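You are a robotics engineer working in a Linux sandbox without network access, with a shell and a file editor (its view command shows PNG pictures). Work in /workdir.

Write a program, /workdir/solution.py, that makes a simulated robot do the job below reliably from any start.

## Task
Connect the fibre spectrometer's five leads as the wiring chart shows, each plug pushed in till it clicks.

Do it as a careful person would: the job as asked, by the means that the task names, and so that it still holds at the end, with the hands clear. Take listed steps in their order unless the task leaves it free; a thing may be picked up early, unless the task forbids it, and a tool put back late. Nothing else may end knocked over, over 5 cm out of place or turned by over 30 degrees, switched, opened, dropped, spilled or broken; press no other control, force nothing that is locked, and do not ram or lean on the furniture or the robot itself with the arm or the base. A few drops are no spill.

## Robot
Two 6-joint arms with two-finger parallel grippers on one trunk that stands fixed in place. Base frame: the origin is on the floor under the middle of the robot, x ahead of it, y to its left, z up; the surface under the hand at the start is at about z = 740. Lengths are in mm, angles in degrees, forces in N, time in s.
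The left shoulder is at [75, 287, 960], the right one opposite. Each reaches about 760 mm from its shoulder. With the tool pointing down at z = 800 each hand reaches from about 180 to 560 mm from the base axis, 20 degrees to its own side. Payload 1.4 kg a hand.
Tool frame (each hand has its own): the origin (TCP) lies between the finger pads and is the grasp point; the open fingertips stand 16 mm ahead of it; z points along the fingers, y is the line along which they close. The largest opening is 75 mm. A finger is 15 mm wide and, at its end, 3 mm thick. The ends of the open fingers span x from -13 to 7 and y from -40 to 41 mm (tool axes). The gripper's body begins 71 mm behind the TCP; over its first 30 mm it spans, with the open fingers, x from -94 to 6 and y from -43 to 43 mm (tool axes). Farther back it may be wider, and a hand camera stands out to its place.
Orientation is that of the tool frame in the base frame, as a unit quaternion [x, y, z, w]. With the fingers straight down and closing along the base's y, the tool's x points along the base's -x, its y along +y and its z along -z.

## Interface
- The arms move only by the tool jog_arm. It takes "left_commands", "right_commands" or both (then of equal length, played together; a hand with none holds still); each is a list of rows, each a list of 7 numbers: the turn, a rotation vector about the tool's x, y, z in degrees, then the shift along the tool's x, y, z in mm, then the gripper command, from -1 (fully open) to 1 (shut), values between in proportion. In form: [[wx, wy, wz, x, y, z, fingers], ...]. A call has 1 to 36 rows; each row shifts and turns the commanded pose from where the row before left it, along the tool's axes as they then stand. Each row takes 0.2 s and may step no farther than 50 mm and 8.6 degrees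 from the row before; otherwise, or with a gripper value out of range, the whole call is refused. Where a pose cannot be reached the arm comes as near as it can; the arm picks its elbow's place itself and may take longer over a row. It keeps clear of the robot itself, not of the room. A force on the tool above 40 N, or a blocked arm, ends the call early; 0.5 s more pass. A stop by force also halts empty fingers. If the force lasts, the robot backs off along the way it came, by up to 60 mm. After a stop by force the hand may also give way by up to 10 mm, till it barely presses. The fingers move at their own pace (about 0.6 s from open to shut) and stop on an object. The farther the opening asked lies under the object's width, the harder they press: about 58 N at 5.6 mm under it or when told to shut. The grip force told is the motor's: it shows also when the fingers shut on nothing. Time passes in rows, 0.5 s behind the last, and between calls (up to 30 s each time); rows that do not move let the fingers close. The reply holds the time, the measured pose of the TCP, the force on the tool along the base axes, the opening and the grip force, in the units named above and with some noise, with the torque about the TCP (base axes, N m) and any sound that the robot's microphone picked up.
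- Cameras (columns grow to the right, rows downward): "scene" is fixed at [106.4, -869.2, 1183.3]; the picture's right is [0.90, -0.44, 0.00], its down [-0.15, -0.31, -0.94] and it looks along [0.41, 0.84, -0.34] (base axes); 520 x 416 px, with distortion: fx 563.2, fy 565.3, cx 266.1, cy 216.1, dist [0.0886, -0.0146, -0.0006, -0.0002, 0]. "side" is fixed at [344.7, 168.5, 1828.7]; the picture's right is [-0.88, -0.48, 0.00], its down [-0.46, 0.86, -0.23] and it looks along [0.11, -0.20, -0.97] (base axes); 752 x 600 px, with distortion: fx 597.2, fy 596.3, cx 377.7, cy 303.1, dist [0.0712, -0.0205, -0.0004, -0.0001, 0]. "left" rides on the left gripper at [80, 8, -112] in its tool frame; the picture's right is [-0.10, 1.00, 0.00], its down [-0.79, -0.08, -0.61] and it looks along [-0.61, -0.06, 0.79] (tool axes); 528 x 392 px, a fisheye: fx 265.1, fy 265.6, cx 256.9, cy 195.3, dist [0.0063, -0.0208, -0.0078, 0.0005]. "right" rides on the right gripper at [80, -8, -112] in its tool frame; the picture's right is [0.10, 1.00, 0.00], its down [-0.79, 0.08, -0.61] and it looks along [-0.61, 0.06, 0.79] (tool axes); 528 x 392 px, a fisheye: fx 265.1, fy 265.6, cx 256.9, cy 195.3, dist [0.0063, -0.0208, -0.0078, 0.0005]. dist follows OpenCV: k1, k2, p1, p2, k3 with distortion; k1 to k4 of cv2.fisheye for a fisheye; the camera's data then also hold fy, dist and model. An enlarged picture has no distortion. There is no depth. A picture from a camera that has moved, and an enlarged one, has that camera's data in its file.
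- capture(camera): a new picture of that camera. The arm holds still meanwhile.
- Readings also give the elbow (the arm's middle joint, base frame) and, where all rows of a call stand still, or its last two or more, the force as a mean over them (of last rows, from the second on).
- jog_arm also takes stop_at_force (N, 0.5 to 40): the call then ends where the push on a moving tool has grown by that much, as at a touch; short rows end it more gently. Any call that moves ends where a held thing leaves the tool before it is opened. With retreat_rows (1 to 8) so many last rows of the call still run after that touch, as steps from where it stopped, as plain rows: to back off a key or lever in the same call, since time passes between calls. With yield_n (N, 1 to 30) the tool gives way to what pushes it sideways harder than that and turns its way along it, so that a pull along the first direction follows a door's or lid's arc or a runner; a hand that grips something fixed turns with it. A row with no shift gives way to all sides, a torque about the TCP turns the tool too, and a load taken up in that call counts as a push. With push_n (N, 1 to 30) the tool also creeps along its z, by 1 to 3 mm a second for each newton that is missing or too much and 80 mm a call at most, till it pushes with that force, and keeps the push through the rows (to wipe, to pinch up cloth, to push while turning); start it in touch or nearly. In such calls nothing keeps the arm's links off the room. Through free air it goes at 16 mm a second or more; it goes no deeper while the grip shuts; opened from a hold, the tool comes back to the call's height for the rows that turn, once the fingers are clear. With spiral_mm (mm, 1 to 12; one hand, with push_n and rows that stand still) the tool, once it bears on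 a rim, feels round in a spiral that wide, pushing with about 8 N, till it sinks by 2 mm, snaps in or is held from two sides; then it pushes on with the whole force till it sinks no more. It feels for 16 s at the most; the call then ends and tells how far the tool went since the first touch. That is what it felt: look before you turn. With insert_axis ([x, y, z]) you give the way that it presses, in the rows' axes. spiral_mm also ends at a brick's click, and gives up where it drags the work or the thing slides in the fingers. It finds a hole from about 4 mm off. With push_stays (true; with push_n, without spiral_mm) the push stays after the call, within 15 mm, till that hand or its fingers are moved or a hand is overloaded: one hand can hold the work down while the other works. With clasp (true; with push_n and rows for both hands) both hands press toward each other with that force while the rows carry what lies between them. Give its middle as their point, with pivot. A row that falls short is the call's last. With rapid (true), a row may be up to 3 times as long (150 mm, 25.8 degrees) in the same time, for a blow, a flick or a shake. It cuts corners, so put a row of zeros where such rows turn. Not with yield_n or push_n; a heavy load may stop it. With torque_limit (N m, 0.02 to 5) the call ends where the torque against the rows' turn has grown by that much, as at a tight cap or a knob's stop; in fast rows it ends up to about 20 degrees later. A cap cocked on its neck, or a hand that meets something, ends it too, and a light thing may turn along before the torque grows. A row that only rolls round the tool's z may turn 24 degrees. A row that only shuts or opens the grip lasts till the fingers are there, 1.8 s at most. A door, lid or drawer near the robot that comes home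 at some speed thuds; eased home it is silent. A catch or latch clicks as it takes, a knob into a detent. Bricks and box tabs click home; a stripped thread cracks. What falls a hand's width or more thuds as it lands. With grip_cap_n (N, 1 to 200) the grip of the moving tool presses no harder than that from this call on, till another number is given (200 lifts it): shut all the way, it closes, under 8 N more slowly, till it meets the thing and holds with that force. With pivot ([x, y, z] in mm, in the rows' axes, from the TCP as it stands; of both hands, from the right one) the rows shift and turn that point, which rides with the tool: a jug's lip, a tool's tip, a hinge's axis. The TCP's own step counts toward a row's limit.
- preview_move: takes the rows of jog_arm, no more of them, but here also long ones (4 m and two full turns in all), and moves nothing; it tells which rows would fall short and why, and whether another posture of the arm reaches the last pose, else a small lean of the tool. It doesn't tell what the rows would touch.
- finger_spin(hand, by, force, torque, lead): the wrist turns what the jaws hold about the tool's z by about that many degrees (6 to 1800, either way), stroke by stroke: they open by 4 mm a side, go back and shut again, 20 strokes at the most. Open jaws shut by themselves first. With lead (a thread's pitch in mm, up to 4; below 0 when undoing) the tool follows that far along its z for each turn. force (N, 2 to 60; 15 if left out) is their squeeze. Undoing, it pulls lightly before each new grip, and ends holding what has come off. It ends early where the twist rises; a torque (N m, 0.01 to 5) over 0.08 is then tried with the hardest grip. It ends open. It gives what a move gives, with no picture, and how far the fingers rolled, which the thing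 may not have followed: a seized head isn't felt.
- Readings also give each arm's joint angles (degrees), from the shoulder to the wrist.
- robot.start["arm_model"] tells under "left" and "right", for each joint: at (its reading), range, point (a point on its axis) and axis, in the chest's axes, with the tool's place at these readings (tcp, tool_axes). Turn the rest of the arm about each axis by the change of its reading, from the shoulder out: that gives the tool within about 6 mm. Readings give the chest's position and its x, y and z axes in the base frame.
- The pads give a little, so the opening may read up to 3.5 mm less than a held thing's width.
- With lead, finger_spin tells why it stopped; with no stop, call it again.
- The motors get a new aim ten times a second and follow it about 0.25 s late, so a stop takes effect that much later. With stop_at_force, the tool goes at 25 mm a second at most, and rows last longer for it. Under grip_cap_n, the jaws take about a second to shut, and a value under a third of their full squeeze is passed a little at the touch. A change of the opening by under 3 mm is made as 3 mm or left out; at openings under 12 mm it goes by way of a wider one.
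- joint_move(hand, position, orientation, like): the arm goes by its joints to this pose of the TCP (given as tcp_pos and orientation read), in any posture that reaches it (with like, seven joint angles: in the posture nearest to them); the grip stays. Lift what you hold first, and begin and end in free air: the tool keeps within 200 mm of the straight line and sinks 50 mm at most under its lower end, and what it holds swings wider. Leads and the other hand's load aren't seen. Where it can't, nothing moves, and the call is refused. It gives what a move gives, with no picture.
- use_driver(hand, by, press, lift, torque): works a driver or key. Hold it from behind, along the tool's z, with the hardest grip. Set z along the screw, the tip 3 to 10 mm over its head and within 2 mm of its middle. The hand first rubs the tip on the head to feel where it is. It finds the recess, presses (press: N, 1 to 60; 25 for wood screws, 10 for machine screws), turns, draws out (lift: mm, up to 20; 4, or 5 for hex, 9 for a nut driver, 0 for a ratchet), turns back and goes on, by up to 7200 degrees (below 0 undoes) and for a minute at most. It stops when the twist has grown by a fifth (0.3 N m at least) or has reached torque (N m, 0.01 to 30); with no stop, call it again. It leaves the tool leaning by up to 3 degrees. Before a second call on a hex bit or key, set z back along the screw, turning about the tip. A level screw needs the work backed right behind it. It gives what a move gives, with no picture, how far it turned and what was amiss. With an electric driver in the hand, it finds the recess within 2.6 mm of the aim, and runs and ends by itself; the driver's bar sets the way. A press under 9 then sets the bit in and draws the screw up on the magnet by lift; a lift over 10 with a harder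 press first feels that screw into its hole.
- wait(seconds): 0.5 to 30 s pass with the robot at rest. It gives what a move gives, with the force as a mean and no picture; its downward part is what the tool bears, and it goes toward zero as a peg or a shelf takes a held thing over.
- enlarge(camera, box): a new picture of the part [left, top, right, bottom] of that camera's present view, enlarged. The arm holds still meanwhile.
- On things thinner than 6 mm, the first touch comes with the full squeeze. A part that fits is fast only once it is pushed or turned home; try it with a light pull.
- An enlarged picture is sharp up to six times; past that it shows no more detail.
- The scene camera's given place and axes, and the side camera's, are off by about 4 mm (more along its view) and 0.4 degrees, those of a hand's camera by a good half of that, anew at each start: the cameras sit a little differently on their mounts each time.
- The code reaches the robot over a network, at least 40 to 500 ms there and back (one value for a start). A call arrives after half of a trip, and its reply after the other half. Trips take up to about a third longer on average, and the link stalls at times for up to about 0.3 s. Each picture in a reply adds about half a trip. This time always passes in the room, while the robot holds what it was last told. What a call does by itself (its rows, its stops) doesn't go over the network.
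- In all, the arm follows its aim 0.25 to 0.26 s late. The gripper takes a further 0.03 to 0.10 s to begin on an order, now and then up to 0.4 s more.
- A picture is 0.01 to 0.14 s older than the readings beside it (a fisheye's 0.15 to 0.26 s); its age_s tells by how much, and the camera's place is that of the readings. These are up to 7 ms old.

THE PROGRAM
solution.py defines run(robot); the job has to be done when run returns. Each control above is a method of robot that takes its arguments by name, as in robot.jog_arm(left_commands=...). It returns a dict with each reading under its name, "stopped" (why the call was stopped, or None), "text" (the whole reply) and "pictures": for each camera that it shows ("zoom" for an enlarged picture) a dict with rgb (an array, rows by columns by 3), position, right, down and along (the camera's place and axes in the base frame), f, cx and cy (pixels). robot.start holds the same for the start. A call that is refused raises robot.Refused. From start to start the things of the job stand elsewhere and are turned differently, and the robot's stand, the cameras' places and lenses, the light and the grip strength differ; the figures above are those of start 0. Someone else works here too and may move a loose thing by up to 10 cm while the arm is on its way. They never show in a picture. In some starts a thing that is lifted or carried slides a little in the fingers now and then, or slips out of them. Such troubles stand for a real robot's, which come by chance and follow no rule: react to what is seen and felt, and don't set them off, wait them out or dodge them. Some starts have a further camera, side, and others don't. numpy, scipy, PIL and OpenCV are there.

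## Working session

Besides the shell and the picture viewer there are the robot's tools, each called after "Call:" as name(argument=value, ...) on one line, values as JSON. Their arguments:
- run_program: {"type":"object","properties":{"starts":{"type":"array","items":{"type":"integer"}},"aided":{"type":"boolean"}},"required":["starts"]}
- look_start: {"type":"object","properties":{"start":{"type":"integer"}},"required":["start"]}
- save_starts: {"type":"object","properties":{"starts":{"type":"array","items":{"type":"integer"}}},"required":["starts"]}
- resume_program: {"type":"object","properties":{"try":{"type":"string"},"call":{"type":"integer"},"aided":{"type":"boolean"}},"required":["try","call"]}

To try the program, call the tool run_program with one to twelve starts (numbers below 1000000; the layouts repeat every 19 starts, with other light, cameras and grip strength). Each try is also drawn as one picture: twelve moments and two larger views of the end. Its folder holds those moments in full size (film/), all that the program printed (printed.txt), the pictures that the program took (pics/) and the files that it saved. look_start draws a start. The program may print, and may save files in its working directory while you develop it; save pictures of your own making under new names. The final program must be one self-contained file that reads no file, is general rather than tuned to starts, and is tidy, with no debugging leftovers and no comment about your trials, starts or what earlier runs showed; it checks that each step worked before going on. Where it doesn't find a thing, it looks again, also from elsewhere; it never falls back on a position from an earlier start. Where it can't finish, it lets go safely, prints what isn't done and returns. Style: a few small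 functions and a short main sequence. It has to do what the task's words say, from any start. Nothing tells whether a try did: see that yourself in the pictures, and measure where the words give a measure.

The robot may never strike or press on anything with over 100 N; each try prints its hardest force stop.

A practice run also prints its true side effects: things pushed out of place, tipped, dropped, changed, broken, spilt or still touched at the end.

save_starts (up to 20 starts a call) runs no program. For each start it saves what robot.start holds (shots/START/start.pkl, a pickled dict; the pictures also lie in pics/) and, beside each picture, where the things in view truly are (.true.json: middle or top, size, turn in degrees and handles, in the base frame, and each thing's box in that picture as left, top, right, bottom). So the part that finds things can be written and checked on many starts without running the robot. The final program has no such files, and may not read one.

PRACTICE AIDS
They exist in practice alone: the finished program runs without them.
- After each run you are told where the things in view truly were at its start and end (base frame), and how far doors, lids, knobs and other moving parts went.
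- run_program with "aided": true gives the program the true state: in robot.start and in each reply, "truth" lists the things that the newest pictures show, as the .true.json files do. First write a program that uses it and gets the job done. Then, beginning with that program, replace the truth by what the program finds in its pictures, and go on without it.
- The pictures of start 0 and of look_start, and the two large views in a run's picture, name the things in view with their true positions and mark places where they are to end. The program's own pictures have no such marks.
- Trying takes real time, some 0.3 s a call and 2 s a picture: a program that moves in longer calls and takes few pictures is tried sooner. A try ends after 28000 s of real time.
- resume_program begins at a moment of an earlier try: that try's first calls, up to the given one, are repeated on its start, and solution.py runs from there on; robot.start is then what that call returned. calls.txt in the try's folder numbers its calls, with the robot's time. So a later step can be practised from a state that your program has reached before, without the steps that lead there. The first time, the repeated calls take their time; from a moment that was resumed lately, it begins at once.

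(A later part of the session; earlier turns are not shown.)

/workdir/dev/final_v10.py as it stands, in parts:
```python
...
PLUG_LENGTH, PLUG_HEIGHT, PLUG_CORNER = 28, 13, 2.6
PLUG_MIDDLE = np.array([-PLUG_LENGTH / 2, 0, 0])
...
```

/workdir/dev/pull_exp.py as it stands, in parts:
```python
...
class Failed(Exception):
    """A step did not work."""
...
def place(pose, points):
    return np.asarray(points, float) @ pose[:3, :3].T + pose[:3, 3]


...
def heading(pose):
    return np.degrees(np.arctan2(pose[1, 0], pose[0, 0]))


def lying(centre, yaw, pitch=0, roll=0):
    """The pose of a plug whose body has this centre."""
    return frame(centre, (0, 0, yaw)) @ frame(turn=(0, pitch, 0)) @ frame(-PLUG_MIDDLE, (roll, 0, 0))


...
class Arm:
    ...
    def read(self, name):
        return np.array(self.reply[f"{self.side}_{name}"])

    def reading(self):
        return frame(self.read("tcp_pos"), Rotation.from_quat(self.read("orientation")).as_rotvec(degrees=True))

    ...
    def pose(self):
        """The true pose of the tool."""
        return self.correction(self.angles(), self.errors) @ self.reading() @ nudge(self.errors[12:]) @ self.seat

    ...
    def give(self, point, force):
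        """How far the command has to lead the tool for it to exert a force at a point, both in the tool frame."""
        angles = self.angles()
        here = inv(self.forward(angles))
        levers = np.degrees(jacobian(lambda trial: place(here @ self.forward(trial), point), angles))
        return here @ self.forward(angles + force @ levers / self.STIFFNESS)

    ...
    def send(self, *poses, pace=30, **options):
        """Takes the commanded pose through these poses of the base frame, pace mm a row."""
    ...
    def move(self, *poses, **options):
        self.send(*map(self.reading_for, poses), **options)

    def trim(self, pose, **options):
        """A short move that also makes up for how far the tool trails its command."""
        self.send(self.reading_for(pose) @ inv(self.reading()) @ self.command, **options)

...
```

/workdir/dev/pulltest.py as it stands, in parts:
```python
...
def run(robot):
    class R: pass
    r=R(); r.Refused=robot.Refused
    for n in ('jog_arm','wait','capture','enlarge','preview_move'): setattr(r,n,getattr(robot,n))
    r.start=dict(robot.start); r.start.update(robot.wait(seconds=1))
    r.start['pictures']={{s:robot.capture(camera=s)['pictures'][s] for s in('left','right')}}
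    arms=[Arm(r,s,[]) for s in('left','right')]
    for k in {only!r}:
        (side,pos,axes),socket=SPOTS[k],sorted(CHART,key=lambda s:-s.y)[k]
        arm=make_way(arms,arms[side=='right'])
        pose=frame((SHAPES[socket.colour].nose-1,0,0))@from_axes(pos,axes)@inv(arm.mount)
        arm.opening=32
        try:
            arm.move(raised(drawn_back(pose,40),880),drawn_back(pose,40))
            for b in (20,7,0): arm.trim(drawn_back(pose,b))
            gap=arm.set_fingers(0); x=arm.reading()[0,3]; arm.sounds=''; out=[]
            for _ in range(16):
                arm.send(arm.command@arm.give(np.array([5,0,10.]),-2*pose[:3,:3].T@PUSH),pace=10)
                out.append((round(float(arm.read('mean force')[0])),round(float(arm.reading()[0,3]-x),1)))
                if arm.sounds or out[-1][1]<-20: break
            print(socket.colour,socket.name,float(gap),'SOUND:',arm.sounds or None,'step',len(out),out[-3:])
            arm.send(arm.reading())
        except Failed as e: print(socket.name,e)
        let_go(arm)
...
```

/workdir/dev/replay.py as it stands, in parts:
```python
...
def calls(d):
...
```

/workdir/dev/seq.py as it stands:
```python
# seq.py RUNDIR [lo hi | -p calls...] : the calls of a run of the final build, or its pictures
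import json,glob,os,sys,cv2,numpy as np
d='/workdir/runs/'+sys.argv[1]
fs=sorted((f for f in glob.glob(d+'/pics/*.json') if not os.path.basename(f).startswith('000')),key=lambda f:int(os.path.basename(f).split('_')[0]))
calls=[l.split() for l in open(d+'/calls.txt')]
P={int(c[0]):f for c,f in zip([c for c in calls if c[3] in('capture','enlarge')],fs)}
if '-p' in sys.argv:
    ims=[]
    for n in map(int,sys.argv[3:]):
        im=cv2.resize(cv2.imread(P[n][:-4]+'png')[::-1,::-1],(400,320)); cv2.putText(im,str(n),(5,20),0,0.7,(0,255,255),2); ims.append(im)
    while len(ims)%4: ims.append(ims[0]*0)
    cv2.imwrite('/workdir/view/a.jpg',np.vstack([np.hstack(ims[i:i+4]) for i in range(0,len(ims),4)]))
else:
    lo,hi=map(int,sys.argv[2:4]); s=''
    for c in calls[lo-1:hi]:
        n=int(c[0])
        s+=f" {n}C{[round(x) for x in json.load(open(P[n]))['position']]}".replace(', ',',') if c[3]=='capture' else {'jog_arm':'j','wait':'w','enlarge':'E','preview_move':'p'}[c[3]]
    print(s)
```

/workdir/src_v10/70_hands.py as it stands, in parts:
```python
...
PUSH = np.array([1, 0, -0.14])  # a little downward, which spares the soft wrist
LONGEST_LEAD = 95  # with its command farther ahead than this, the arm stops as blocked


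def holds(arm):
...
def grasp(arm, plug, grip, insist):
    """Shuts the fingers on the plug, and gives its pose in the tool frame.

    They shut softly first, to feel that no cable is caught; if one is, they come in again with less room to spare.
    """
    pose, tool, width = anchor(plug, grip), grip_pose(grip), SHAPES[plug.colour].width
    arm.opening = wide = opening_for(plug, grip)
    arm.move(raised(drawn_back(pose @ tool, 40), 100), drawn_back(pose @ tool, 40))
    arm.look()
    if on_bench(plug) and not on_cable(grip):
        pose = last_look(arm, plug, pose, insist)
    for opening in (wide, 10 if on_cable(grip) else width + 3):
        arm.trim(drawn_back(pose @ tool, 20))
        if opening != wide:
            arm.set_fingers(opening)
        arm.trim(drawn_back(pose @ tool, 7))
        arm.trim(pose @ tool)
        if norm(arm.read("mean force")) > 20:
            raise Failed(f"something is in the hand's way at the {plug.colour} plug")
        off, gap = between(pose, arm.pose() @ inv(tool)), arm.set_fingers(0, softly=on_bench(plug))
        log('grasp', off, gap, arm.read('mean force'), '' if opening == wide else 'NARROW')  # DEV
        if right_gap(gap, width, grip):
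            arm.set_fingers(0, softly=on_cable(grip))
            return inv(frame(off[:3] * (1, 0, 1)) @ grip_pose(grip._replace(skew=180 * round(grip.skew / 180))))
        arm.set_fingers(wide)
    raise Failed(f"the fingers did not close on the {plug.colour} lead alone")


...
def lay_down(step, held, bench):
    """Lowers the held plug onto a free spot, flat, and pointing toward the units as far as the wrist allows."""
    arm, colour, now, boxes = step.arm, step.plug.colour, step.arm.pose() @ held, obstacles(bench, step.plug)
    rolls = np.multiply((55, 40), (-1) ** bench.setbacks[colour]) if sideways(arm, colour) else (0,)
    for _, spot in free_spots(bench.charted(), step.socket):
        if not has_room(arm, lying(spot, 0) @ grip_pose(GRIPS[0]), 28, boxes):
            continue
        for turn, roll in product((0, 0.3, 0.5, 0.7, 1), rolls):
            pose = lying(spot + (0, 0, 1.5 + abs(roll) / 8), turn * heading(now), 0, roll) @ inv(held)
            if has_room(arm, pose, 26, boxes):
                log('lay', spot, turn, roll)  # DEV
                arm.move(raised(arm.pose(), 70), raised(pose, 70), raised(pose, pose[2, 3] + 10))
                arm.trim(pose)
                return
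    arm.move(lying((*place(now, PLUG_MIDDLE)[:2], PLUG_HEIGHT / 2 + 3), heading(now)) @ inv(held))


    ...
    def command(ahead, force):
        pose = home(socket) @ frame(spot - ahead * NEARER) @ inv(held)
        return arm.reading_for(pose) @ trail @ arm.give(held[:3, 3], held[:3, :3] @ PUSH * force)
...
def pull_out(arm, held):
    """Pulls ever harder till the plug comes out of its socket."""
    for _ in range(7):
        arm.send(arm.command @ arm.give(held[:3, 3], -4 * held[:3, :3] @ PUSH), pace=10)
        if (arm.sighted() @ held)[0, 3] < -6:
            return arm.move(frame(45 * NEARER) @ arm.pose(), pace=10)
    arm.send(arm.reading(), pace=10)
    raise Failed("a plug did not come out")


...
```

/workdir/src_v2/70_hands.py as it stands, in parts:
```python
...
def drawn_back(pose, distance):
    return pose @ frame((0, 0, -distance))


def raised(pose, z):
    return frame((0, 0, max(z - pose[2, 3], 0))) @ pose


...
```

Call:
resume_program(try="054_start209", call=954)

```text
start 209: the program ran to its end; ended at 1075 s after 0 calls; force stops 2, the hardest at 104 N; side effects: fs red lead a is still touched; picture: runs/056_start209/film.png
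truly, at the start (base frame, mm): power lead middle [400.0, 178.0, 743.0]; black plug middle [508.0, 245.0, 746.0], turned -81.0 degrees; black plug middle [524.0, 150.0, 746.0], turned -81.0 degrees; fibre lead middle [280.0, 120.0, 742.0]; orange plug middle [400.0, 169.0, 747.0], turned -89.0 degrees; orange plug middle [400.0, 73.0, 746.0], turned -89.0 degrees; shutter lead middle [383.0, -42.0, 743.0]; green plug middle [498.0, 15.0, 746.0], turned -85.0 degrees; green plug middle [506.0, -80.0, 746.0], turned -85.0 degrees; fibre lead middle [361.0, -239.0, 743.0]; blue plug middle [454.0, -148.0, 746.0], turned -67.0 degrees; blue plug middle [490.0, -236.0, 747.0], turned -69.0 degrees; data lead middle [384.0, -312.0, 743.0]; red plug middle [507.0, -286.0, 746.0], turned -97.0 degrees; red plug middle [492.0, -380.0, 746.0], turned -99.0 degrees
truly, at the end (base frame, mm): power lead middle [385.0, 197.0, 743.0]; black plug middle [484.0, 293.0, 747.0], turned -78.0 degrees; black plug middle [495.0, 195.0, 747.0], turned -62.0 degrees; fibre lead middle [388.0, 71.0, 745.0]; orange plug middle [526.0, 133.0, 746.0], turned -89.0 degrees; orange plug middle [485.0, -11.0, 746.0], turned -96.0 degrees; shutter lead middle [379.0, -60.0, 743.0]; green plug middle [486.0, 87.0, 747.0], turned -59.0 degrees; green plug middle [483.0, -170.0, 746.0], turned -95.0 degrees; fibre lead middle [388.0, -172.0, 745.0]; blue plug middle [490.0, -78.0, 746.0], turned -77.0 degrees; blue plug middle [518.0, -212.0, 748.0], turned -85.0 degrees; data lead middle [415.0, -304.0, 752.0]; red plug middle [487.0, -278.0, 751.0], turned -89.0 degrees; red plug middle [540.0, -385.0, 780.0], turned -90.0 degrees; sample bag middle [837.0, -425.0, 750.0], turned -96.0 degrees
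['clock: 1075.4', 'right_tcp_pos: [484.6, -278.0, 756.2]', 'right_orientation: [0.008, 0.966, 0.003, 0.26]', 'right_ft_force: [0.4, -0.4, 0.2]', 'right_mean force: [1.28, 0.0, 9.69]', 'right_wrist_torque: [-0.02, -0.06, 0.0]', 'right_finger_gap: 16.1', 'right_gripper_force: 58.0', 'right_joint angles: [3.1, 35.8, 0.0, 116.1, -2.0, 91.4, 3.6]', 'right_elbow: [233.9, -290.1, 1173.9]', "right joints allow a turn about the tool's z of: [120.0, -120.0]", 'heard: pop', 'stops so far: 2, the hardest at 104 N', 'stopped in row 3 (right hand): the force on the tool passed its limit at 104 N (the readings are from after the stop); the commanded pose is now the measured one'] pop
```

Call:
resume_program(try="053_start211", call=724)

```text
start 211: the program ran to its end; ended at 885 s after 0 calls; force stops 1, the hardest at 52 N; side effects: fs green lead b is still touched; picture: runs/057_start211/film.png
truly, at the start (base frame, mm): power lead middle [310.0, 377.0, 743.0]; black plug middle [421.0, 439.0, 746.0], turned -83.0 degrees; black plug middle [433.0, 344.0, 746.0], turned -83.0 degrees; fibre lead middle [403.0, 276.0, 743.0]; orange plug middle [523.0, 326.0, 746.0], turned -89.0 degrees; orange plug middle [524.0, 230.0, 746.0], turned -89.0 degrees; shutter lead middle [366.0, 87.0, 743.0]; green plug middle [485.0, 135.0, 746.0], turned -90.0 degrees; green plug middle [485.0, 39.0, 746.0], turned -90.0 degrees; fibre lead middle [355.0, -83.0, 743.0]; blue plug middle [457.0, -3.0, 746.0], turned -74.0 degrees; blue plug middle [484.0, -96.0, 746.0], turned -74.0 degrees; data lead middle [270.0, -105.0, 742.0]; red plug middle [397.0, -106.0, 746.0], turned -113.0 degrees; red plug middle [359.0, -194.0, 746.0], turned -113.0 degrees
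truly, at the end (base frame, mm): power lead middle [380.0, 391.0, 751.0]; black plug middle [541.0, 395.0, 780.0], turned -90.0 degrees; black plug middle [433.0, 344.0, 746.0], turned -82.0 degrees; fibre lead middle [390.0, 254.0, 743.0]; orange plug middle [494.0, 280.0, 746.0], turned -96.0 degrees; orange plug middle [524.0, 230.0, 746.0], turned -89.0 degrees; shutter lead middle [437.0, 60.0, 758.0]; green plug middle [542.0, 180.0, 780.0], turned -90.0 degrees; green plug middle [542.0, -65.0, 780.0], turned -90.0 degrees; fibre lead middle [427.0, -49.0, 757.0]; blue plug middle [543.0, 31.0, 780.0], turned -90.0 degrees; blue plug middle [543.0, -120.0, 780.0], turned -90.0 degrees; data lead middle [426.0, -235.0, 758.0]; red plug middle [540.0, -175.0, 780.0], turned -90.0 degrees; red plug middle [540.0, -285.0, 780.0], turned -90.0 degrees; wiring chart middle [841.0, 76.0, 916.0], turned -88.0 degrees
['clock: 884.6', 'right_tcp_pos: [541.3, -69.3, 778.2]', 'right_orientation: [-0.027, 0.88, -0.033, 0.473]', 'right_ft_force: [-2.5, -1.6, 1.2]', 'right_mean force: [-3.63, -1.44, 0.72]', 'right_wrist_torque: [0.06, -0.08, -0.07]', 'right_finger_gap: 15.9', 'right_gripper_force: 52.7', 'right_joint angles: [33.2, 46.8, 0.0, 105.1, -23.0, 118.9, 15.6]', 'right_elbow: [238.0, -184.0, 1140.9]', "right joints allow a turn about the tool's z of: [100.0, -130.0]", 'stops so far: 1, the hardest at 52 N'] None
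```

```bash
cd /workdir && python3 - <<'EOF'
c=[l.split() for l in open('runs/053_start211/calls.txt')]
t=[0]+[float(x[1]) for x in c]
for a,b in ((138,149),(171,182),(201,212),(293,304),(327,338),(356,367),(273,276),(417,420),(468,471),(529,532),(578,581),(624,627),(685,688)):
    print(a,[(c[n-1][3][0]+str(round(t[n]-t[n-1],1))) for n in range(a,b+1)])
EOF
cat src/60_plan.py
```

```text
138 ['j1.5', 'j1.3', 'j1.3', 'j2.1', 'j1.3', 'j2.1', 'j2.5', 'j1.3', 'j1.6', 'j2.1', 'p0.2', 'j2.3']
171 ['j1.4', 'j1.3', 'j1.3', 'j2.7', 'j1.2', 'j2.2', 'j2.3', 'j1.4', 'j1.5', 'j2.1', 'p0.2', 'j2.7']
201 ['j1.5', 'j1.3', 'j1.3', 'j2.1', 'j1.3', 'j2.1', 'j3.0', 'j1.3', 'j1.5', 'j2.1', 'p0.5', 'j2.1']
293 ['j1.4', 'j1.3', 'j1.3', 'j2.6', 'j1.3', 'j2.1', 'j2.6', 'j1.3', 'j1.5', 'j2.1', 'p0.3', 'j2.1']
327 ['j1.5', 'j1.3', 'j1.3', 'j6.1', 'j1.3', 'j1.3', 'j1.5', 'j1.3', 'j1.1', 'j2.1', 'p0.3', 'j2.7']
356 ['j1.4', 'j1.3', 'j1.3', 'j2.1', 'j1.3', 'j2.1', 'j2.6', 'j1.3', 'j1.5', 'j2.1', 'p0.3', 'j2.1']
273 ['j3.0', 'j1.5', 'j1.9', 'j2.1']
417 ['j2.9', 'j1.5', 'j1.9', 'j1.9']
468 ['j2.6', 'j1.5', 'j1.9', 'j1.9']
529 ['j2.8', 'j1.5', 'j1.9', 'j2.1']
578 ['j2.9', 'j1.5', 'j1.9', 'j1.9']
624 ['j2.4', 'j1.5', 'j1.9', 'j1.9']
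685 ['j3.2', 'j1.5', 'j2.0', 'j2.1']
# ---------------------------------------------------------------- choosing what to do next

Grip = namedtuple("Grip", "lean back skew")
Step = namedtuple("Step", "arm plug grip socket shift")
GRIPS = sorted((Grip(*grip) for grip in product((46, 40, 34), (0, 4, 8), (0, -10, 10, -20, 20))),
               key=lambda grip: 1.2 * grip.back + 0.8 * abs(grip.skew) - grip.lean)
PUSHING_GRIPS = [Grip(lean, -3, 0) for lean in (60, 55, 50, 45)]  # the flatter the hand, the harder it can push
SHIFTING_GRIPS = [Grip(lean, back, turn + skew) for back, skew, turn, lean  # the later ones take the cable
                  in product((0, 8, 30, 60, 90, 120), (0, -20, 20, -35, 35), (0, 180), (30, 46, 10))]
GRIP_PLACE = 15.5  # how far behind the front of a plug the fingertips like to be
SHIFT_COST = 0.3  # how much hindrance a shift has to save
SLACK_SPAN = 200  # a lead whose plugs are farther apart than this drags the loose one along
STAGES = np.arange(2 ** len(CHART))[:, None] >> np.arange(len(CHART)) & 1  # which plugs are in, at each stage
NEXT_STAGES = np.arange(len(STAGES))[:, None] | 2 ** np.arange(len(CHART))


def grip_pose(grip):
    """The tool in the plug's frame. The fingertips stay just above the plug's underside."""
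    return tool_pose((-GRIP_PLACE - grip.back, 0, -4.3), grip.lean, grip.skew) @ frame(-FINGERTIP)


def drawn_back(pose, distance):
    return pose @ frame((0, 0, -distance))


def raised(pose, z):
    return frame((0, 0, max(z - pose[2, 3], 0))) @ pose


def graspable(pose):
    """A plug's pose as the fingers follow it: level, unless its tail is propped up or it leans on an edge."""
    yaw, pitch, roll = Rotation.from_matrix(pose[:3, :3]).as_euler("ZYX", degrees=True)
    roll = np.clip(roll, -25, 25) * (20 < abs(roll) < 55)
    return lying(place(pose, PLUG_MIDDLE) + (0, 0, abs(roll) / 10), yaw, pitch * (pitch > 10), roll)


def on_cable(grip):
    return grip.back > 20


def anchor(plug, grip):
    """The pose to which a grip is fitted; for one on the cable, that of a plug in line with the cable there."""
    back = grip.back + GRIP_PLACE
    at = int(back - TAIL_START) // TAIL_STEP
    if not 0 < at < len(plug.tail) - 1:
        return graspable(plug.pose)
    x, y, _ = plug.tail[at - 1] - plug.tail[at + 1]
    return frame(plug.tail[at], (0, 0, np.degrees(np.arctan2(y, x)))) @ frame((back, 0, 2.5))


def opening_for(plug, grip):
    return 18 if on_cable(grip) else SHAPES[plug.colour].width + 11 + 25 * abs(np.sin(np.radians(grip.skew)))


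@cache
def hand_points(opening):
    """Points all over the fingers, and on the camera's corners, in the tool frame."""
    points = list(product((76, 100), (-20, 20), (-108, -132)))
    for z in np.linspace(16, -70, 18):
        front, thick = np.interp(z, (-55, -35, 0, 16), (-102, -55, -13, -6)), np.interp(z, (-55, -10, 16), (24, 7, 3))
        across = opening / 2 + np.linspace(0, thick, 3)
        points += product(np.linspace(6, front, int(2 - front / 7)), np.r_[across, -across], [z])
    return np.array(points)


def obstacles(bench, plug):
    """Boxes, each as its pose and half its size, around the units, the sphere's dome and all plugs but this one."""
    boxes = [(frame((60, (unit.left + unit.right) / 2, 0)), (60, (unit.left - unit.right) / 2, unit.height))
             for unit in UNITS] + [(frame((58, -177, 0)), (36, 36, 132))]
    plugs = bench.besides(plug) + list(map(seated, bench.done))
    return boxes + [(other.pose @ frame(PLUG_MIDDLE), (20, SHAPES[other.colour].width / 2 - 1, PLUG_HEIGHT / 2 - 1))
                    for other in plugs]


def has_room(arm, pose, opening, boxes, margin=3):
    points = place(pose, hand_points(opening))
    return (points[:, 2].min() > -5
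            and all((abs(place(inv(box), points)) - half).max(1).min() > margin for box, half in boxes)
            and all(map(arm.reaches, (raised(drawn_back(pose, 55), 100), drawn_back(pose, 55), pose))))


def find_grip(arm, bench, plug, socket, shift):
    """A grip with which the arm can take the plug and, unless it is only to be shifted, plug it in; or None."""
    boxes, width = obstacles(bench, plug), SHAPES[plug.colour].width
    if not (on_bench(plug) or shift or bench.setbacks[plug.colour] % 2):
        return next((grip for grip in PUSHING_GRIPS
                     if has_room(arm, plug.pose @ grip_pose(grip), opening_for(plug, grip), boxes)), None)
    cables = [(frame((-70, done.y, 0)), (70, 5, SOCKET_Z)) for done in bench.done]

    @cache
    def fits(grip):
        return shift or has_room(arm, home(socket) @ grip_pose(grip), width + 8, boxes)
    grips = (grip for grip in (SHIFTING_GRIPS if shift else GRIPS) if fits(grip._replace(skew=0))
             and has_room(arm, anchor(plug, grip) @ grip_pose(grip), opening_for(plug, grip),
                          boxes + on_cable(grip) * cables))
    return [None, *islice(grips, 1 + bench.setbacks[plug.colour] % 4)][-1]


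def course(plug, mate):
    """Half a lead from this plug on, as complex numbers on the bench: as it was seen, or else as it would fall."""
    (way, start), (end_way, end) = ((1, 1j) @ each.pose[:2, ::3] for each in (plug, mate))
    if len(plug.tail):
        return *(start - np.arange(0, TAIL_START, 6) * way), *(plug.tail[::2] @ (1, 1j, 0))
    reach, t = 960 - abs(end - start), np.linspace(0, 0.55, 35)
    return tuple((1 - t) ** 2 * ((1 + 2 * t) * start - t * reach * way)
                 + t ** 2 * ((3 - 2 * t) * end - (1 - t) * reach * end_way))


@cache
def hindrance(own, other, hanging):
    """How much one half lead is in the way at another's plug, and how close to that plug they cross; 1 at most."""
    gaps, backs = abs(np.subtract.outer(own, other)).min(1), np.r_[0, abs(np.diff(own)).cumsum()]
    close = np.interp(gaps, (15, 52) if hanging else (10, 30), (1, 0)) * np.interp(backs, (50, 130), (1, 0))
    return close.max() ** 2, (np.interp(gaps, (10, 25), (1, 0)) * np.interp(backs, (130, 240), (1, 0))).max()


def snag(plug, own, goal, other, theirs):
    """How much another plug's half lead hinders taking this one to a goal.

    If that lead lies on this one and the plug has to pass over it, the two wind round each other.
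    """
    close, crossing = hindrance(own, theirs, not on_bench(other))
    passes = (theirs[0].imag - own[0].imag) * (theirs[0].imag - goal) < 0
    return close + crossing * (passes and other.colour in plug.under)


def states(plugs):
    """For each socket: its plug as it is now, and as it will be when it is in."""
    return [(plug or seated(socket), seated(socket)) for socket, plug in zip(CHART, plugs)]


def trouble(plugs):
    """For each socket, how much its loose plug is hindered now, and the least hindrance in all if it goes in first."""
    ends, cost = states(plugs), np.where(STAGES, np.inf, 0)
    courses = [[[course(end, mate) for mate in ends[i ^ 1]] for end in ends[i]] for i in range(len(CHART))]
    loose = [i for i, plug in enumerate(plugs) if plug]
    for i in loose:
        span = norm((ends[i][1].pose - ends[i ^ 1][0].pose)[:2, 3])
        cost[:, i] += (1 - STAGES[:, i ^ 1]) * max(span - SLACK_SPAN, 0) / 1000
        for j in set(range(len(CHART))) - {i}:
            later = overlaid(plugs[i], CHART[j].colour) if plugs[j] else plugs[i]
            table = np.array([[snag(plug, courses[i][0][0], CHART[i].y, end, theirs) for theirs in both]
                              for plug, end, both in zip((plugs[i], later), ends[j], courses[j])])
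            cost[:, i] += table[STAGES[:, j], STAGES[:, j ^ 1]]
    cost[-1], total, now = 0, cost, len(STAGES) - 1 - sum(2 ** i for i in loose)
    for _ in loose:
        total = cost + total.min(1)[NEXT_STAGES]
    return np.nan_to_num(cost[now], posinf=0), total[now]


def moved(plug, spot):
    """The plug as it will lie on another spot. The farther back a bit of its cable is, the less it follows."""
    follow = np.outer(1 - np.arange(len(plug.tail)) * TAIL_STEP / 220, (spot - middle(plug)) * (1, 1, 0))
    return plug._replace(pose=lying(spot, heading(plug.pose)), tail=plug.tail + follow)


def free_spots(plugs, socket):
    """Spots on which to lay this socket's plug down, each with the trouble in all by way of it; the best first."""
    i, ends, spots = CHART.index(socket), [now for now, _ in states(plugs)], []
    here, mate, before = middle(ends[i]), middle(ends[i ^ 1]), trouble(plugs)[0]
    courses = [course(end, ends[j ^ 1]) for j, end in enumerate(ends)]
    after = [overlaid(plug, socket.colour) for plug in plugs]
    for spot in lattice((-100, (socket.y + here[1]) / 2, PLUG_HEIGHT / 2), NEARER, RIGHT, 80, 240, 20).reshape(-1, 3):
        after[i] = moved(ends[i], spot)
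        now, total = trouble(after)
        moving = sum(snag(ends[i], courses[i], spot[1], ends[j], courses[j]) for j in set(range(len(CHART))) - {i})
        useless = (spot[1] - mate[1]) * (-1) ** i < 45 or norm(spot - here) < 35
        spots.append((moving + total.min() + sum(now - before) + before[i] + useless + norm(spot - here) / 600
                      + max(norm(spot - mate) - SLACK_SPAN, 0) / 200, spot))
    return sorted(spots, key=lambda spot: spot[0])


def stretch(arm, y):
    """How far a place in the row lies to the side of the arm's shoulder."""
    return abs(y - place(arm.base @ arm.chest, arm.points[0])[1])


def nearer_arm(arms, y):
    return make_way(arms, min(arms, key=lambda arm: stretch(arm, y)))


def options(bench):
    """What could be done next, as its cost, the socket, its plug, and whether that is only to be shifted.

    The last resort is to take a plug out again that keeps the fingers from a loose one.
    """
    plugs = bench.charted()
    totals = dict(zip(CHART, trouble(plugs)[1]))
    least = min(totals.values())
    for socket, plug in bench.pairings().items():
        effort, doubt = 0.02 * len(bench.open_sockets(plug.colour)), 0.11 * bench.setbacks[plug.colour]
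        yield effort + doubt + totals[socket] if on_bench(plug) else -1, socket, plug, False
        shifted = free_spots(plugs, socket)[0][0] if least > SHIFT_COST else least
        effort += SHIFT_COST * (1 + bench.shifts[socket])
        yield effort + (shifted if shifted < least else totals[socket]), socket, plug, True
        for other in bench.done:
            if (distance := norm(middle(plug) - home(other)[:3, 3])) < 70:
                yield 100 + distance, other, seated(other), True


def choose(arms, bench):
    """The cheapest step for which an arm has a grip, or None."""
    def cost(candidate):
        (trouble_left, socket, plug, _), arm = candidate
        strain = sum(max(stretch(arm, y) - 250, 0) for y in (socket.y, middle(plug)[1]))
        return 5000 * trouble_left + strain + 2000 * (strain > 160) + 0.2 * norm(middle(plug) - arm.pose()[:3, 3])
    for (_, socket, plug, shift), arm in sorted(product(options(bench), arms), key=cost):
        if grip := find_grip(arm, bench, plug, socket, shift):
            log('plan', 0, _, trouble(bench.charted())[0][CHART.index(socket)])  # DEV
            return Step(arm, plug, grip, socket, shift)
    return None
```

Call:
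resume_program(try="053_start211", call=368)

```text
start 211: the program ran to its end; ended at 452 s after 0 calls; force stops 1, the hardest at 52 N; side effects: none; picture: runs/058_start211/film.png
truly, at the start (base frame, mm): power lead middle [310.0, 377.0, 743.0]; black plug middle [421.0, 439.0, 746.0], turned -83.0 degrees; black plug middle [433.0, 344.0, 746.0], turned -83.0 degrees; fibre lead middle [403.0, 276.0, 743.0]; orange plug middle [523.0, 326.0, 746.0], turned -89.0 degrees; orange plug middle [524.0, 230.0, 746.0], turned -89.0 degrees; shutter lead middle [366.0, 87.0, 743.0]; green plug middle [485.0, 135.0, 746.0], turned -90.0 degrees; green plug middle [485.0, 39.0, 746.0], turned -90.0 degrees; fibre lead middle [355.0, -83.0, 743.0]; blue plug middle [457.0, -3.0, 746.0], turned -74.0 degrees; blue plug middle [484.0, -96.0, 746.0], turned -74.0 degrees; data lead middle [270.0, -105.0, 742.0]; red plug middle [397.0, -106.0, 746.0], turned -113.0 degrees; red plug middle [359.0, -194.0, 746.0], turned -113.0 degrees
truly, at the end (base frame, mm): power lead middle [310.0, 377.0, 743.0]; black plug middle [421.0, 439.0, 746.0], turned -83.0 degrees; black plug middle [433.0, 344.0, 746.0], turned -83.0 degrees; fibre lead middle [390.0, 254.0, 743.0]; orange plug middle [494.0, 280.0, 746.0], turned -96.0 degrees; orange plug middle [524.0, 230.0, 746.0], turned -89.0 degrees; shutter lead middle [342.0, 109.0, 743.0]; green plug middle [485.0, 135.0, 746.0], turned -90.0 degrees; green plug middle [435.0, 67.0, 746.0], turned -86.0 degrees; fibre lead middle [361.0, -79.0, 743.0]; blue plug middle [457.0, -3.0, 746.0], turned -74.0 degrees; blue plug middle [495.0, -89.0, 746.0], turned -85.0 degrees; data lead middle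 [378.0, -240.0, 751.0]; red plug middle [396.0, -87.0, 747.0], turned -37.0 degrees; red plug middle [540.0, -285.0, 780.0], turned -90.0 degrees
['clock: 451.7', 'right_tcp_pos: [372.2, -97.5, 938.5]', 'right_orientation: [-0.033, 0.999, -0.019, -0.033]', 'right_ft_force: [0.2, -0.6, -0.3]', 'right_mean force: [-0.78, -0.25, -0.77]', 'right_wrist_torque: [-0.01, -0.02, -0.02]', 'right_finger_gap: 75.0', 'right_gripper_force: 0.1', 'right_joint angles: [30.0, 36.4, 0.0, 66.7, 81.1, 90.1, 26.3]', 'right_elbow: [213.0, -212.0, 1171.9]', 'stops so far: 1, the hardest at 52 N'] None
```

Call:
resume_program(try="053_start211", call=330)

```text
start 211: the program ran to its end; ended at 402 s after 0 calls; force stops 0; side effects: fs red lead a is still touched; fs blue lead is still touched; picture: runs/059_start211/film.png
truly, at the start (base frame, mm): power lead middle [310.0, 377.0, 743.0]; black plug middle [421.0, 439.0, 746.0], turned -83.0 degrees; black plug middle [433.0, 344.0, 746.0], turned -83.0 degrees; fibre lead middle [403.0, 276.0, 743.0]; orange plug middle [523.0, 326.0, 746.0], turned -89.0 degrees; orange plug middle [524.0, 230.0, 746.0], turned -89.0 degrees; shutter lead middle [366.0, 87.0, 743.0]; green plug middle [485.0, 135.0, 746.0], turned -90.0 degrees; green plug middle [485.0, 39.0, 746.0], turned -90.0 degrees; fibre lead middle [355.0, -83.0, 743.0]; blue plug middle [457.0, -3.0, 746.0], turned -74.0 degrees; blue plug middle [484.0, -96.0, 746.0], turned -74.0 degrees; data lead middle [270.0, -105.0, 742.0]; red plug middle [397.0, -106.0, 746.0], turned -113.0 degrees; red plug middle [359.0, -194.0, 746.0], turned -113.0 degrees
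truly, at the end (base frame, mm): power lead middle [310.0, 377.0, 743.0]; black plug middle [421.0, 439.0, 746.0], turned -83.0 degrees; black plug middle [433.0, 344.0, 746.0], turned -83.0 degrees; fibre lead middle [390.0, 254.0, 743.0]; orange plug middle [494.0, 280.0, 746.0], turned -96.0 degrees; orange plug middle [524.0, 230.0, 746.0], turned -89.0 degrees; shutter lead middle [342.0, 109.0, 743.0]; green plug middle [485.0, 135.0, 746.0], turned -90.0 degrees; green plug middle [435.0, 67.0, 746.0], turned -86.0 degrees; fibre lead middle [341.0, -73.0, 744.0]; blue plug middle [457.0, -3.0, 746.0], turned -74.0 degrees; blue plug middle [446.0, -61.0, 747.0], turned -72.0 degrees; data lead middle [370.0, -234.0, 752.0]; red plug middle [388.0, -96.0, 747.0], turned -58.0 degrees; red plug middle [540.0, -285.0, 780.0], turned -90.0 degrees
['clock: 401.5', 'right_tcp_pos: [391.2, -100.9, 750.8]', 'right_orientation: [-0.293, 0.929, 0.054, 0.22]', 'right_ft_force: [0.9, -0.2, 0.0]', 'right_mean force: [-0.13, 0.0, -0.17]', 'right_wrist_torque: [0.0, -0.01, -0.02]', 'right_finger_gap: 19.7', 'right_gripper_force: 5.4', 'right_joint angles: [31.4, 32.5, 0.0, 122.5, -1.3, 90.0, -3.6]', 'right_elbow: [198.0, -215.0, 1182.9]', "right joints allow a turn about the tool's z of: [120.0, -120.0]"] None
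```

Call:
resume_program(try="053_start211", call=335)

```text
start 211: the program ran to its end; ended at 408 s after 0 calls; force stops 1, the hardest at 52 N; side effects: fs red lead a is still touched; picture: runs/060_start211/film.png
truly, at the start (base frame, mm): power lead middle [310.0, 377.0, 743.0]; black plug middle [421.0, 439.0, 746.0], turned -83.0 degrees; black plug middle [433.0, 344.0, 746.0], turned -83.0 degrees; fibre lead middle [403.0, 276.0, 743.0]; orange plug middle [523.0, 326.0, 746.0], turned -89.0 degrees; orange plug middle [524.0, 230.0, 746.0], turned -89.0 degrees; shutter lead middle [366.0, 87.0, 743.0]; green plug middle [485.0, 135.0, 746.0], turned -90.0 degrees; green plug middle [485.0, 39.0, 746.0], turned -90.0 degrees; fibre lead middle [355.0, -83.0, 743.0]; blue plug middle [457.0, -3.0, 746.0], turned -74.0 degrees; blue plug middle [484.0, -96.0, 746.0], turned -74.0 degrees; data lead middle [270.0, -105.0, 742.0]; red plug middle [397.0, -106.0, 746.0], turned -113.0 degrees; red plug middle [359.0, -194.0, 746.0], turned -113.0 degrees
truly, at the end (base frame, mm): power lead middle [310.0, 377.0, 743.0]; black plug middle [421.0, 439.0, 746.0], turned -83.0 degrees; black plug middle [433.0, 344.0, 746.0], turned -83.0 degrees; fibre lead middle [390.0, 254.0, 743.0]; orange plug middle [494.0, 280.0, 746.0], turned -96.0 degrees; orange plug middle [524.0, 230.0, 746.0], turned -89.0 degrees; shutter lead middle [342.0, 109.0, 743.0]; green plug middle [485.0, 135.0, 746.0], turned -90.0 degrees; green plug middle [435.0, 67.0, 746.0], turned -86.0 degrees; fibre lead middle [342.0, -73.0, 744.0]; blue plug middle [457.0, -3.0, 746.0], turned -74.0 degrees; blue plug middle [447.0, -59.0, 747.0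], turned -72.0 degrees; data lead middle [371.0, -234.0, 752.0]; red plug middle [392.0, -97.0, 747.0], turned -59.0 degrees; red plug middle [540.0, -285.0, 780.0], turned -90.0 degrees
['clock: 408.0', 'right_tcp_pos: [387.0, -105.9, 762.3]', 'right_orientation: [-0.294, 0.931, 0.043, 0.211]', 'right_ft_force: [-2.5, -1.1, 7.7]', 'right_wrist_torque: [-0.02, -0.03, -0.02]', 'right_finger_gap: 19.7', 'right_gripper_force: 0.0', 'right_joint angles: [31.6, 30.2, 0.0, 122.3, 2.7, 91.2, -3.6]', 'right_elbow: [190.1, -220.2, 1188.0]', "right joints allow a turn about the tool's z of: [120.0, -120.0]", 'stops so far: 1, the hardest at 52 N', 'stopped in row 2 (right hand): the force on the tool passed its limit at 52 N (the readings are from after the stop); the commanded pose is now the measured one'] None
```

```bash
cd /workdir/dev && python3 seq.py 053_start211 -p 317 325 326 340
```

```text
(no output)
```

View /workdir/view/a.jpg

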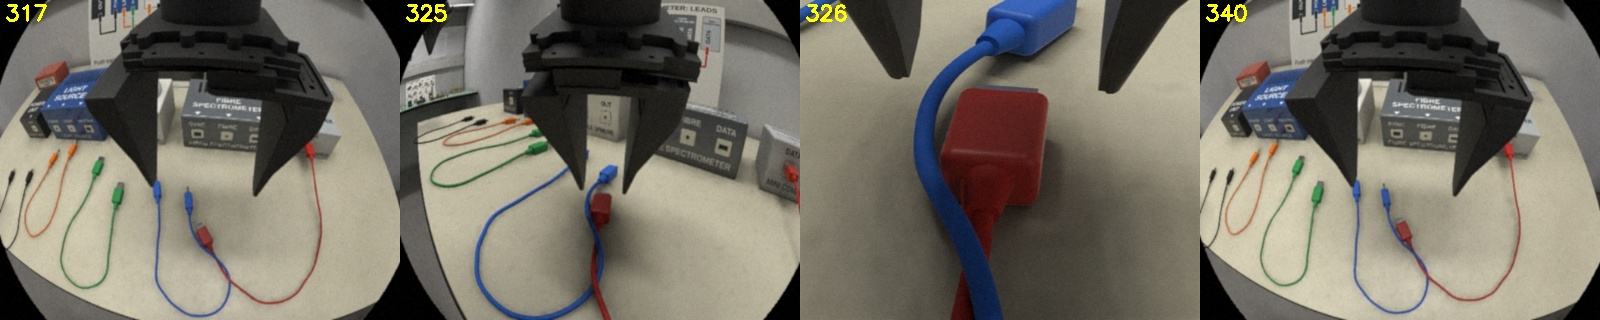

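```bash
cd /workdir && python3 - <<'EOF'
p='src/70_hands.py'; s=open(p).read()
def rep(a,b):
    global s
    assert s.count(a)==1,a
    s=s.replace(a,b)
rep('''        arm.trim(drawn_back(pose @ tool, 7))
        arm.trim(pose @ tool)
        if norm(arm.read("mean force")) > 20:
            raise Failed(f"something is in the hand's way at the {plug.colour} plug")
''','''        for distance in (7, 0):
            arm.trim(drawn_back(pose @ tool, distance), pace=GENTLY)
            if norm(arm.read("mean force")) > 20:
                raise Failed(f"something is in the hand's way at the {plug.colour} plug")
''')
rep('''                arm.trim(pose)
                return
    arm.move(lying((*place(now, PLUG_MIDDLE)[:2], PLUG_HEIGHT / 2 + 3), heading(now)) @ inv(held))
''','''                arm.trim(pose, pace=GENTLY)
                return
    arm.move(lying((*place(now, PLUG_MIDDLE)[:2], PLUG_HEIGHT / 2 + 3), heading(now)) @ inv(held), pace=GENTLY)
''')
rep('''LONGEST_LEAD = 95  # with its command farther ahead than this, the arm stops as blocked
''','''LONGEST_LEAD = 95  # with its command farther ahead than this, the arm stops as blocked
GENTLY = 4  # mm a row, where the fingers may touch something
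''')
rep('''    """Pulls ever harder till the plug comes out of its socket."""
    for _ in range(7):
        arm.send(arm.command @ arm.give(held[:3, 3], -4 * held[:3, :3] @ PUSH), pace=10)
''','''    """Pulls ever harder till the plug comes out. The hand then springs to its command, so that stays up high."""
    lowest = arm.command[2, 3] - 10
    for _ in range(7):
        arm.send(raised(arm.command @ arm.give(held[:3, 3], -4 * held[:3, :3] @ PUSH), lowest), pace=10)
''')
open(p,'w').write(s)
p='dev/pulltest.py'; s=open(p).read()
rep('''            for _ in range(16):
                arm.send(arm.command@arm.give(np.array([5,0,10.]),-2*pose[:3,:3].T@PUSH),pace=10)
                out.append((round(float(arm.read('mean force')[0])),round(float(arm.reading()[0,3]-x),1)))
                if arm.sounds or out[-1][1]<-20: break
''','''            low=arm.command[2,3]-10; z=arm.reading()[2,3]
            for _ in range(7):
                arm.send(raised(arm.command@arm.give(np.array([5,0,10.]),-4*pose[:3,:3].T@PUSH),low),pace=10)
                out.append((arm.read('mean force')[::2].round().astype(int).tolist(),round(float(arm.reading()[0,3]-x)),round(float(arm.reading()[2,3]-z))))
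                if out[-1][1]<-25: break
''')
rep("arm.trim(drawn_back(pose,b))","arm.trim(drawn_back(pose,b),pace=4)")
open(p,'w').write(s)
EOF
python3 dev/pulltest.py 053_start209
```

```text
780
```

Call:
resume_program(try="053_start209", call=780)

```text
start 209: the program ran to its end; ended at 1032 s after 116 calls; force stops 0; side effects: none; picture: runs/061_start209/film.png
truly, at the start (base frame, mm): power lead middle [400.0, 178.0, 743.0]; black plug middle [508.0, 245.0, 746.0], turned -81.0 degrees; black plug middle [524.0, 150.0, 746.0], turned -81.0 degrees; fibre lead middle [280.0, 120.0, 742.0]; orange plug middle [400.0, 169.0, 747.0], turned -89.0 degrees; orange plug middle [400.0, 73.0, 746.0], turned -89.0 degrees; shutter lead middle [383.0, -42.0, 743.0]; green plug middle [498.0, 15.0, 746.0], turned -85.0 degrees; green plug middle [506.0, -80.0, 746.0], turned -85.0 degrees; fibre lead middle [361.0, -239.0, 743.0]; blue plug middle [454.0, -148.0, 746.0], turned -67.0 degrees; blue plug middle [490.0, -236.0, 747.0], turned -69.0 degrees; data lead middle [384.0, -312.0, 743.0]; red plug middle [507.0, -286.0, 746.0], turned -97.0 degrees; red plug middle [492.0, -380.0, 746.0], turned -99.0 degrees
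truly, at the end (base frame, mm): power lead middle [383.0, 193.0, 744.0]; black plug middle [492.0, 289.0, 747.0], turned -69.0 degrees; black plug middle [491.0, 188.0, 747.0], turned -65.0 degrees; fibre lead middle [378.0, 67.0, 744.0]; orange plug middle [505.0, 140.0, 746.0], turned -88.0 degrees; orange plug middle [488.0, -10.0, 746.0], turned -94.0 degrees; shutter lead middle [401.0, -57.0, 743.0]; green plug middle [512.0, 81.0, 747.0], turned -64.0 degrees; green plug middle [504.0, -168.0, 746.0], turned -100.0 degrees; fibre lead middle [389.0, -169.0, 745.0]; blue plug middle [506.0, -79.0, 746.0], turned -81.0 degrees; blue plug middle [506.0, -222.0, 749.0], turned -86.0 degrees; data lead middle [395.0, -294.0, 746.0]; red plug middle [501.0, -271.0, 753.0], turned -87.0 degrees; red plug middle [496.0, -380.0, 746.0], turned -106.0 degrees; sample bag middle [837.0, -425.0, 750.0], turned -96.0 degrees
black power unit OUT 12.1 SOUND: pop step 3 [([3, 1], -1, -1), ([6, 0], -8, 1), ([0, 0], -45, -11)]
black light source POWER 12.1 SOUND: pop step 3 [([4, 1], -2, -1), ([2, 0], -25, -8), ([1, 0], -42, -12)]
orange light source LIGHT 12.1 SOUND: pop step 3 [([1, 2], -2, -1), ([10, 0], -5, 0), ([1, 0], -40, -11)]
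green light source SHUTTER 16.1 SOUND: pop step 3 [([2, 0], -2, 0), ([13, -2], -4, 0), ([10, -2], -34, -8)]
orange sample sphere IN 12.1 SOUND: pop step 4 [([9, 0], -4, 0), ([14, -1], -9, 0), ([2, 0], -51, -13)]
blue sample sphere OUT 12.1 SOUND: pop step 3 [([2, 1], -2, 0), ([8, 0], -4, 0), ([1, -1], -37, -11)]
green spectrometer SYNC 16.1 SOUND: pop step 3 [([3, 1], -1, 0), ([11, -1], -6, 1), ([2, 0], -41, -11)]
blue spectrometer FIBRE 12.1 SOUND: pop step 3 [([1, 3], -1, -1), ([16, -5], -3, 1), ([1, 0], -41, -11)]
red spectrometer DATA 16.1 SOUND: pop step 3 [([2, 2], -1, 0), ([10, 0], -5, 1), ([2, 0], -44, -11)]
red mini computer DATA 16.1 SOUND: pop step 3 [([4, 1], -1, 0), ([11, -1], -6, 1), ([0, 0], -42, -11)]
```

```bash
cd /workdir && grep -c GENTLY src/70_hands.py && python3 dev/build.py && python3 -c "import ast;ast.parse(open('solution.py').read())" && grep -a -m3 "grasp" runs/040_start162/log.txt
```

```text
4
[143 145s] grasp [-0.01 -0.67  0.7   0.    0.11 -0.02] 12.7 [-0.48 -0.19  0.53] 
[171 187s] grasp [ 0.55  0.48  0.1   0.01 -0.14  0.22] 12.7 [0.15 0.79 1.75] 
[202 228s] grasp [ 0.71  0.    0.45  0.04 -0.1   0.11] 16.8 [-0.09  0.02  0.22] 
```

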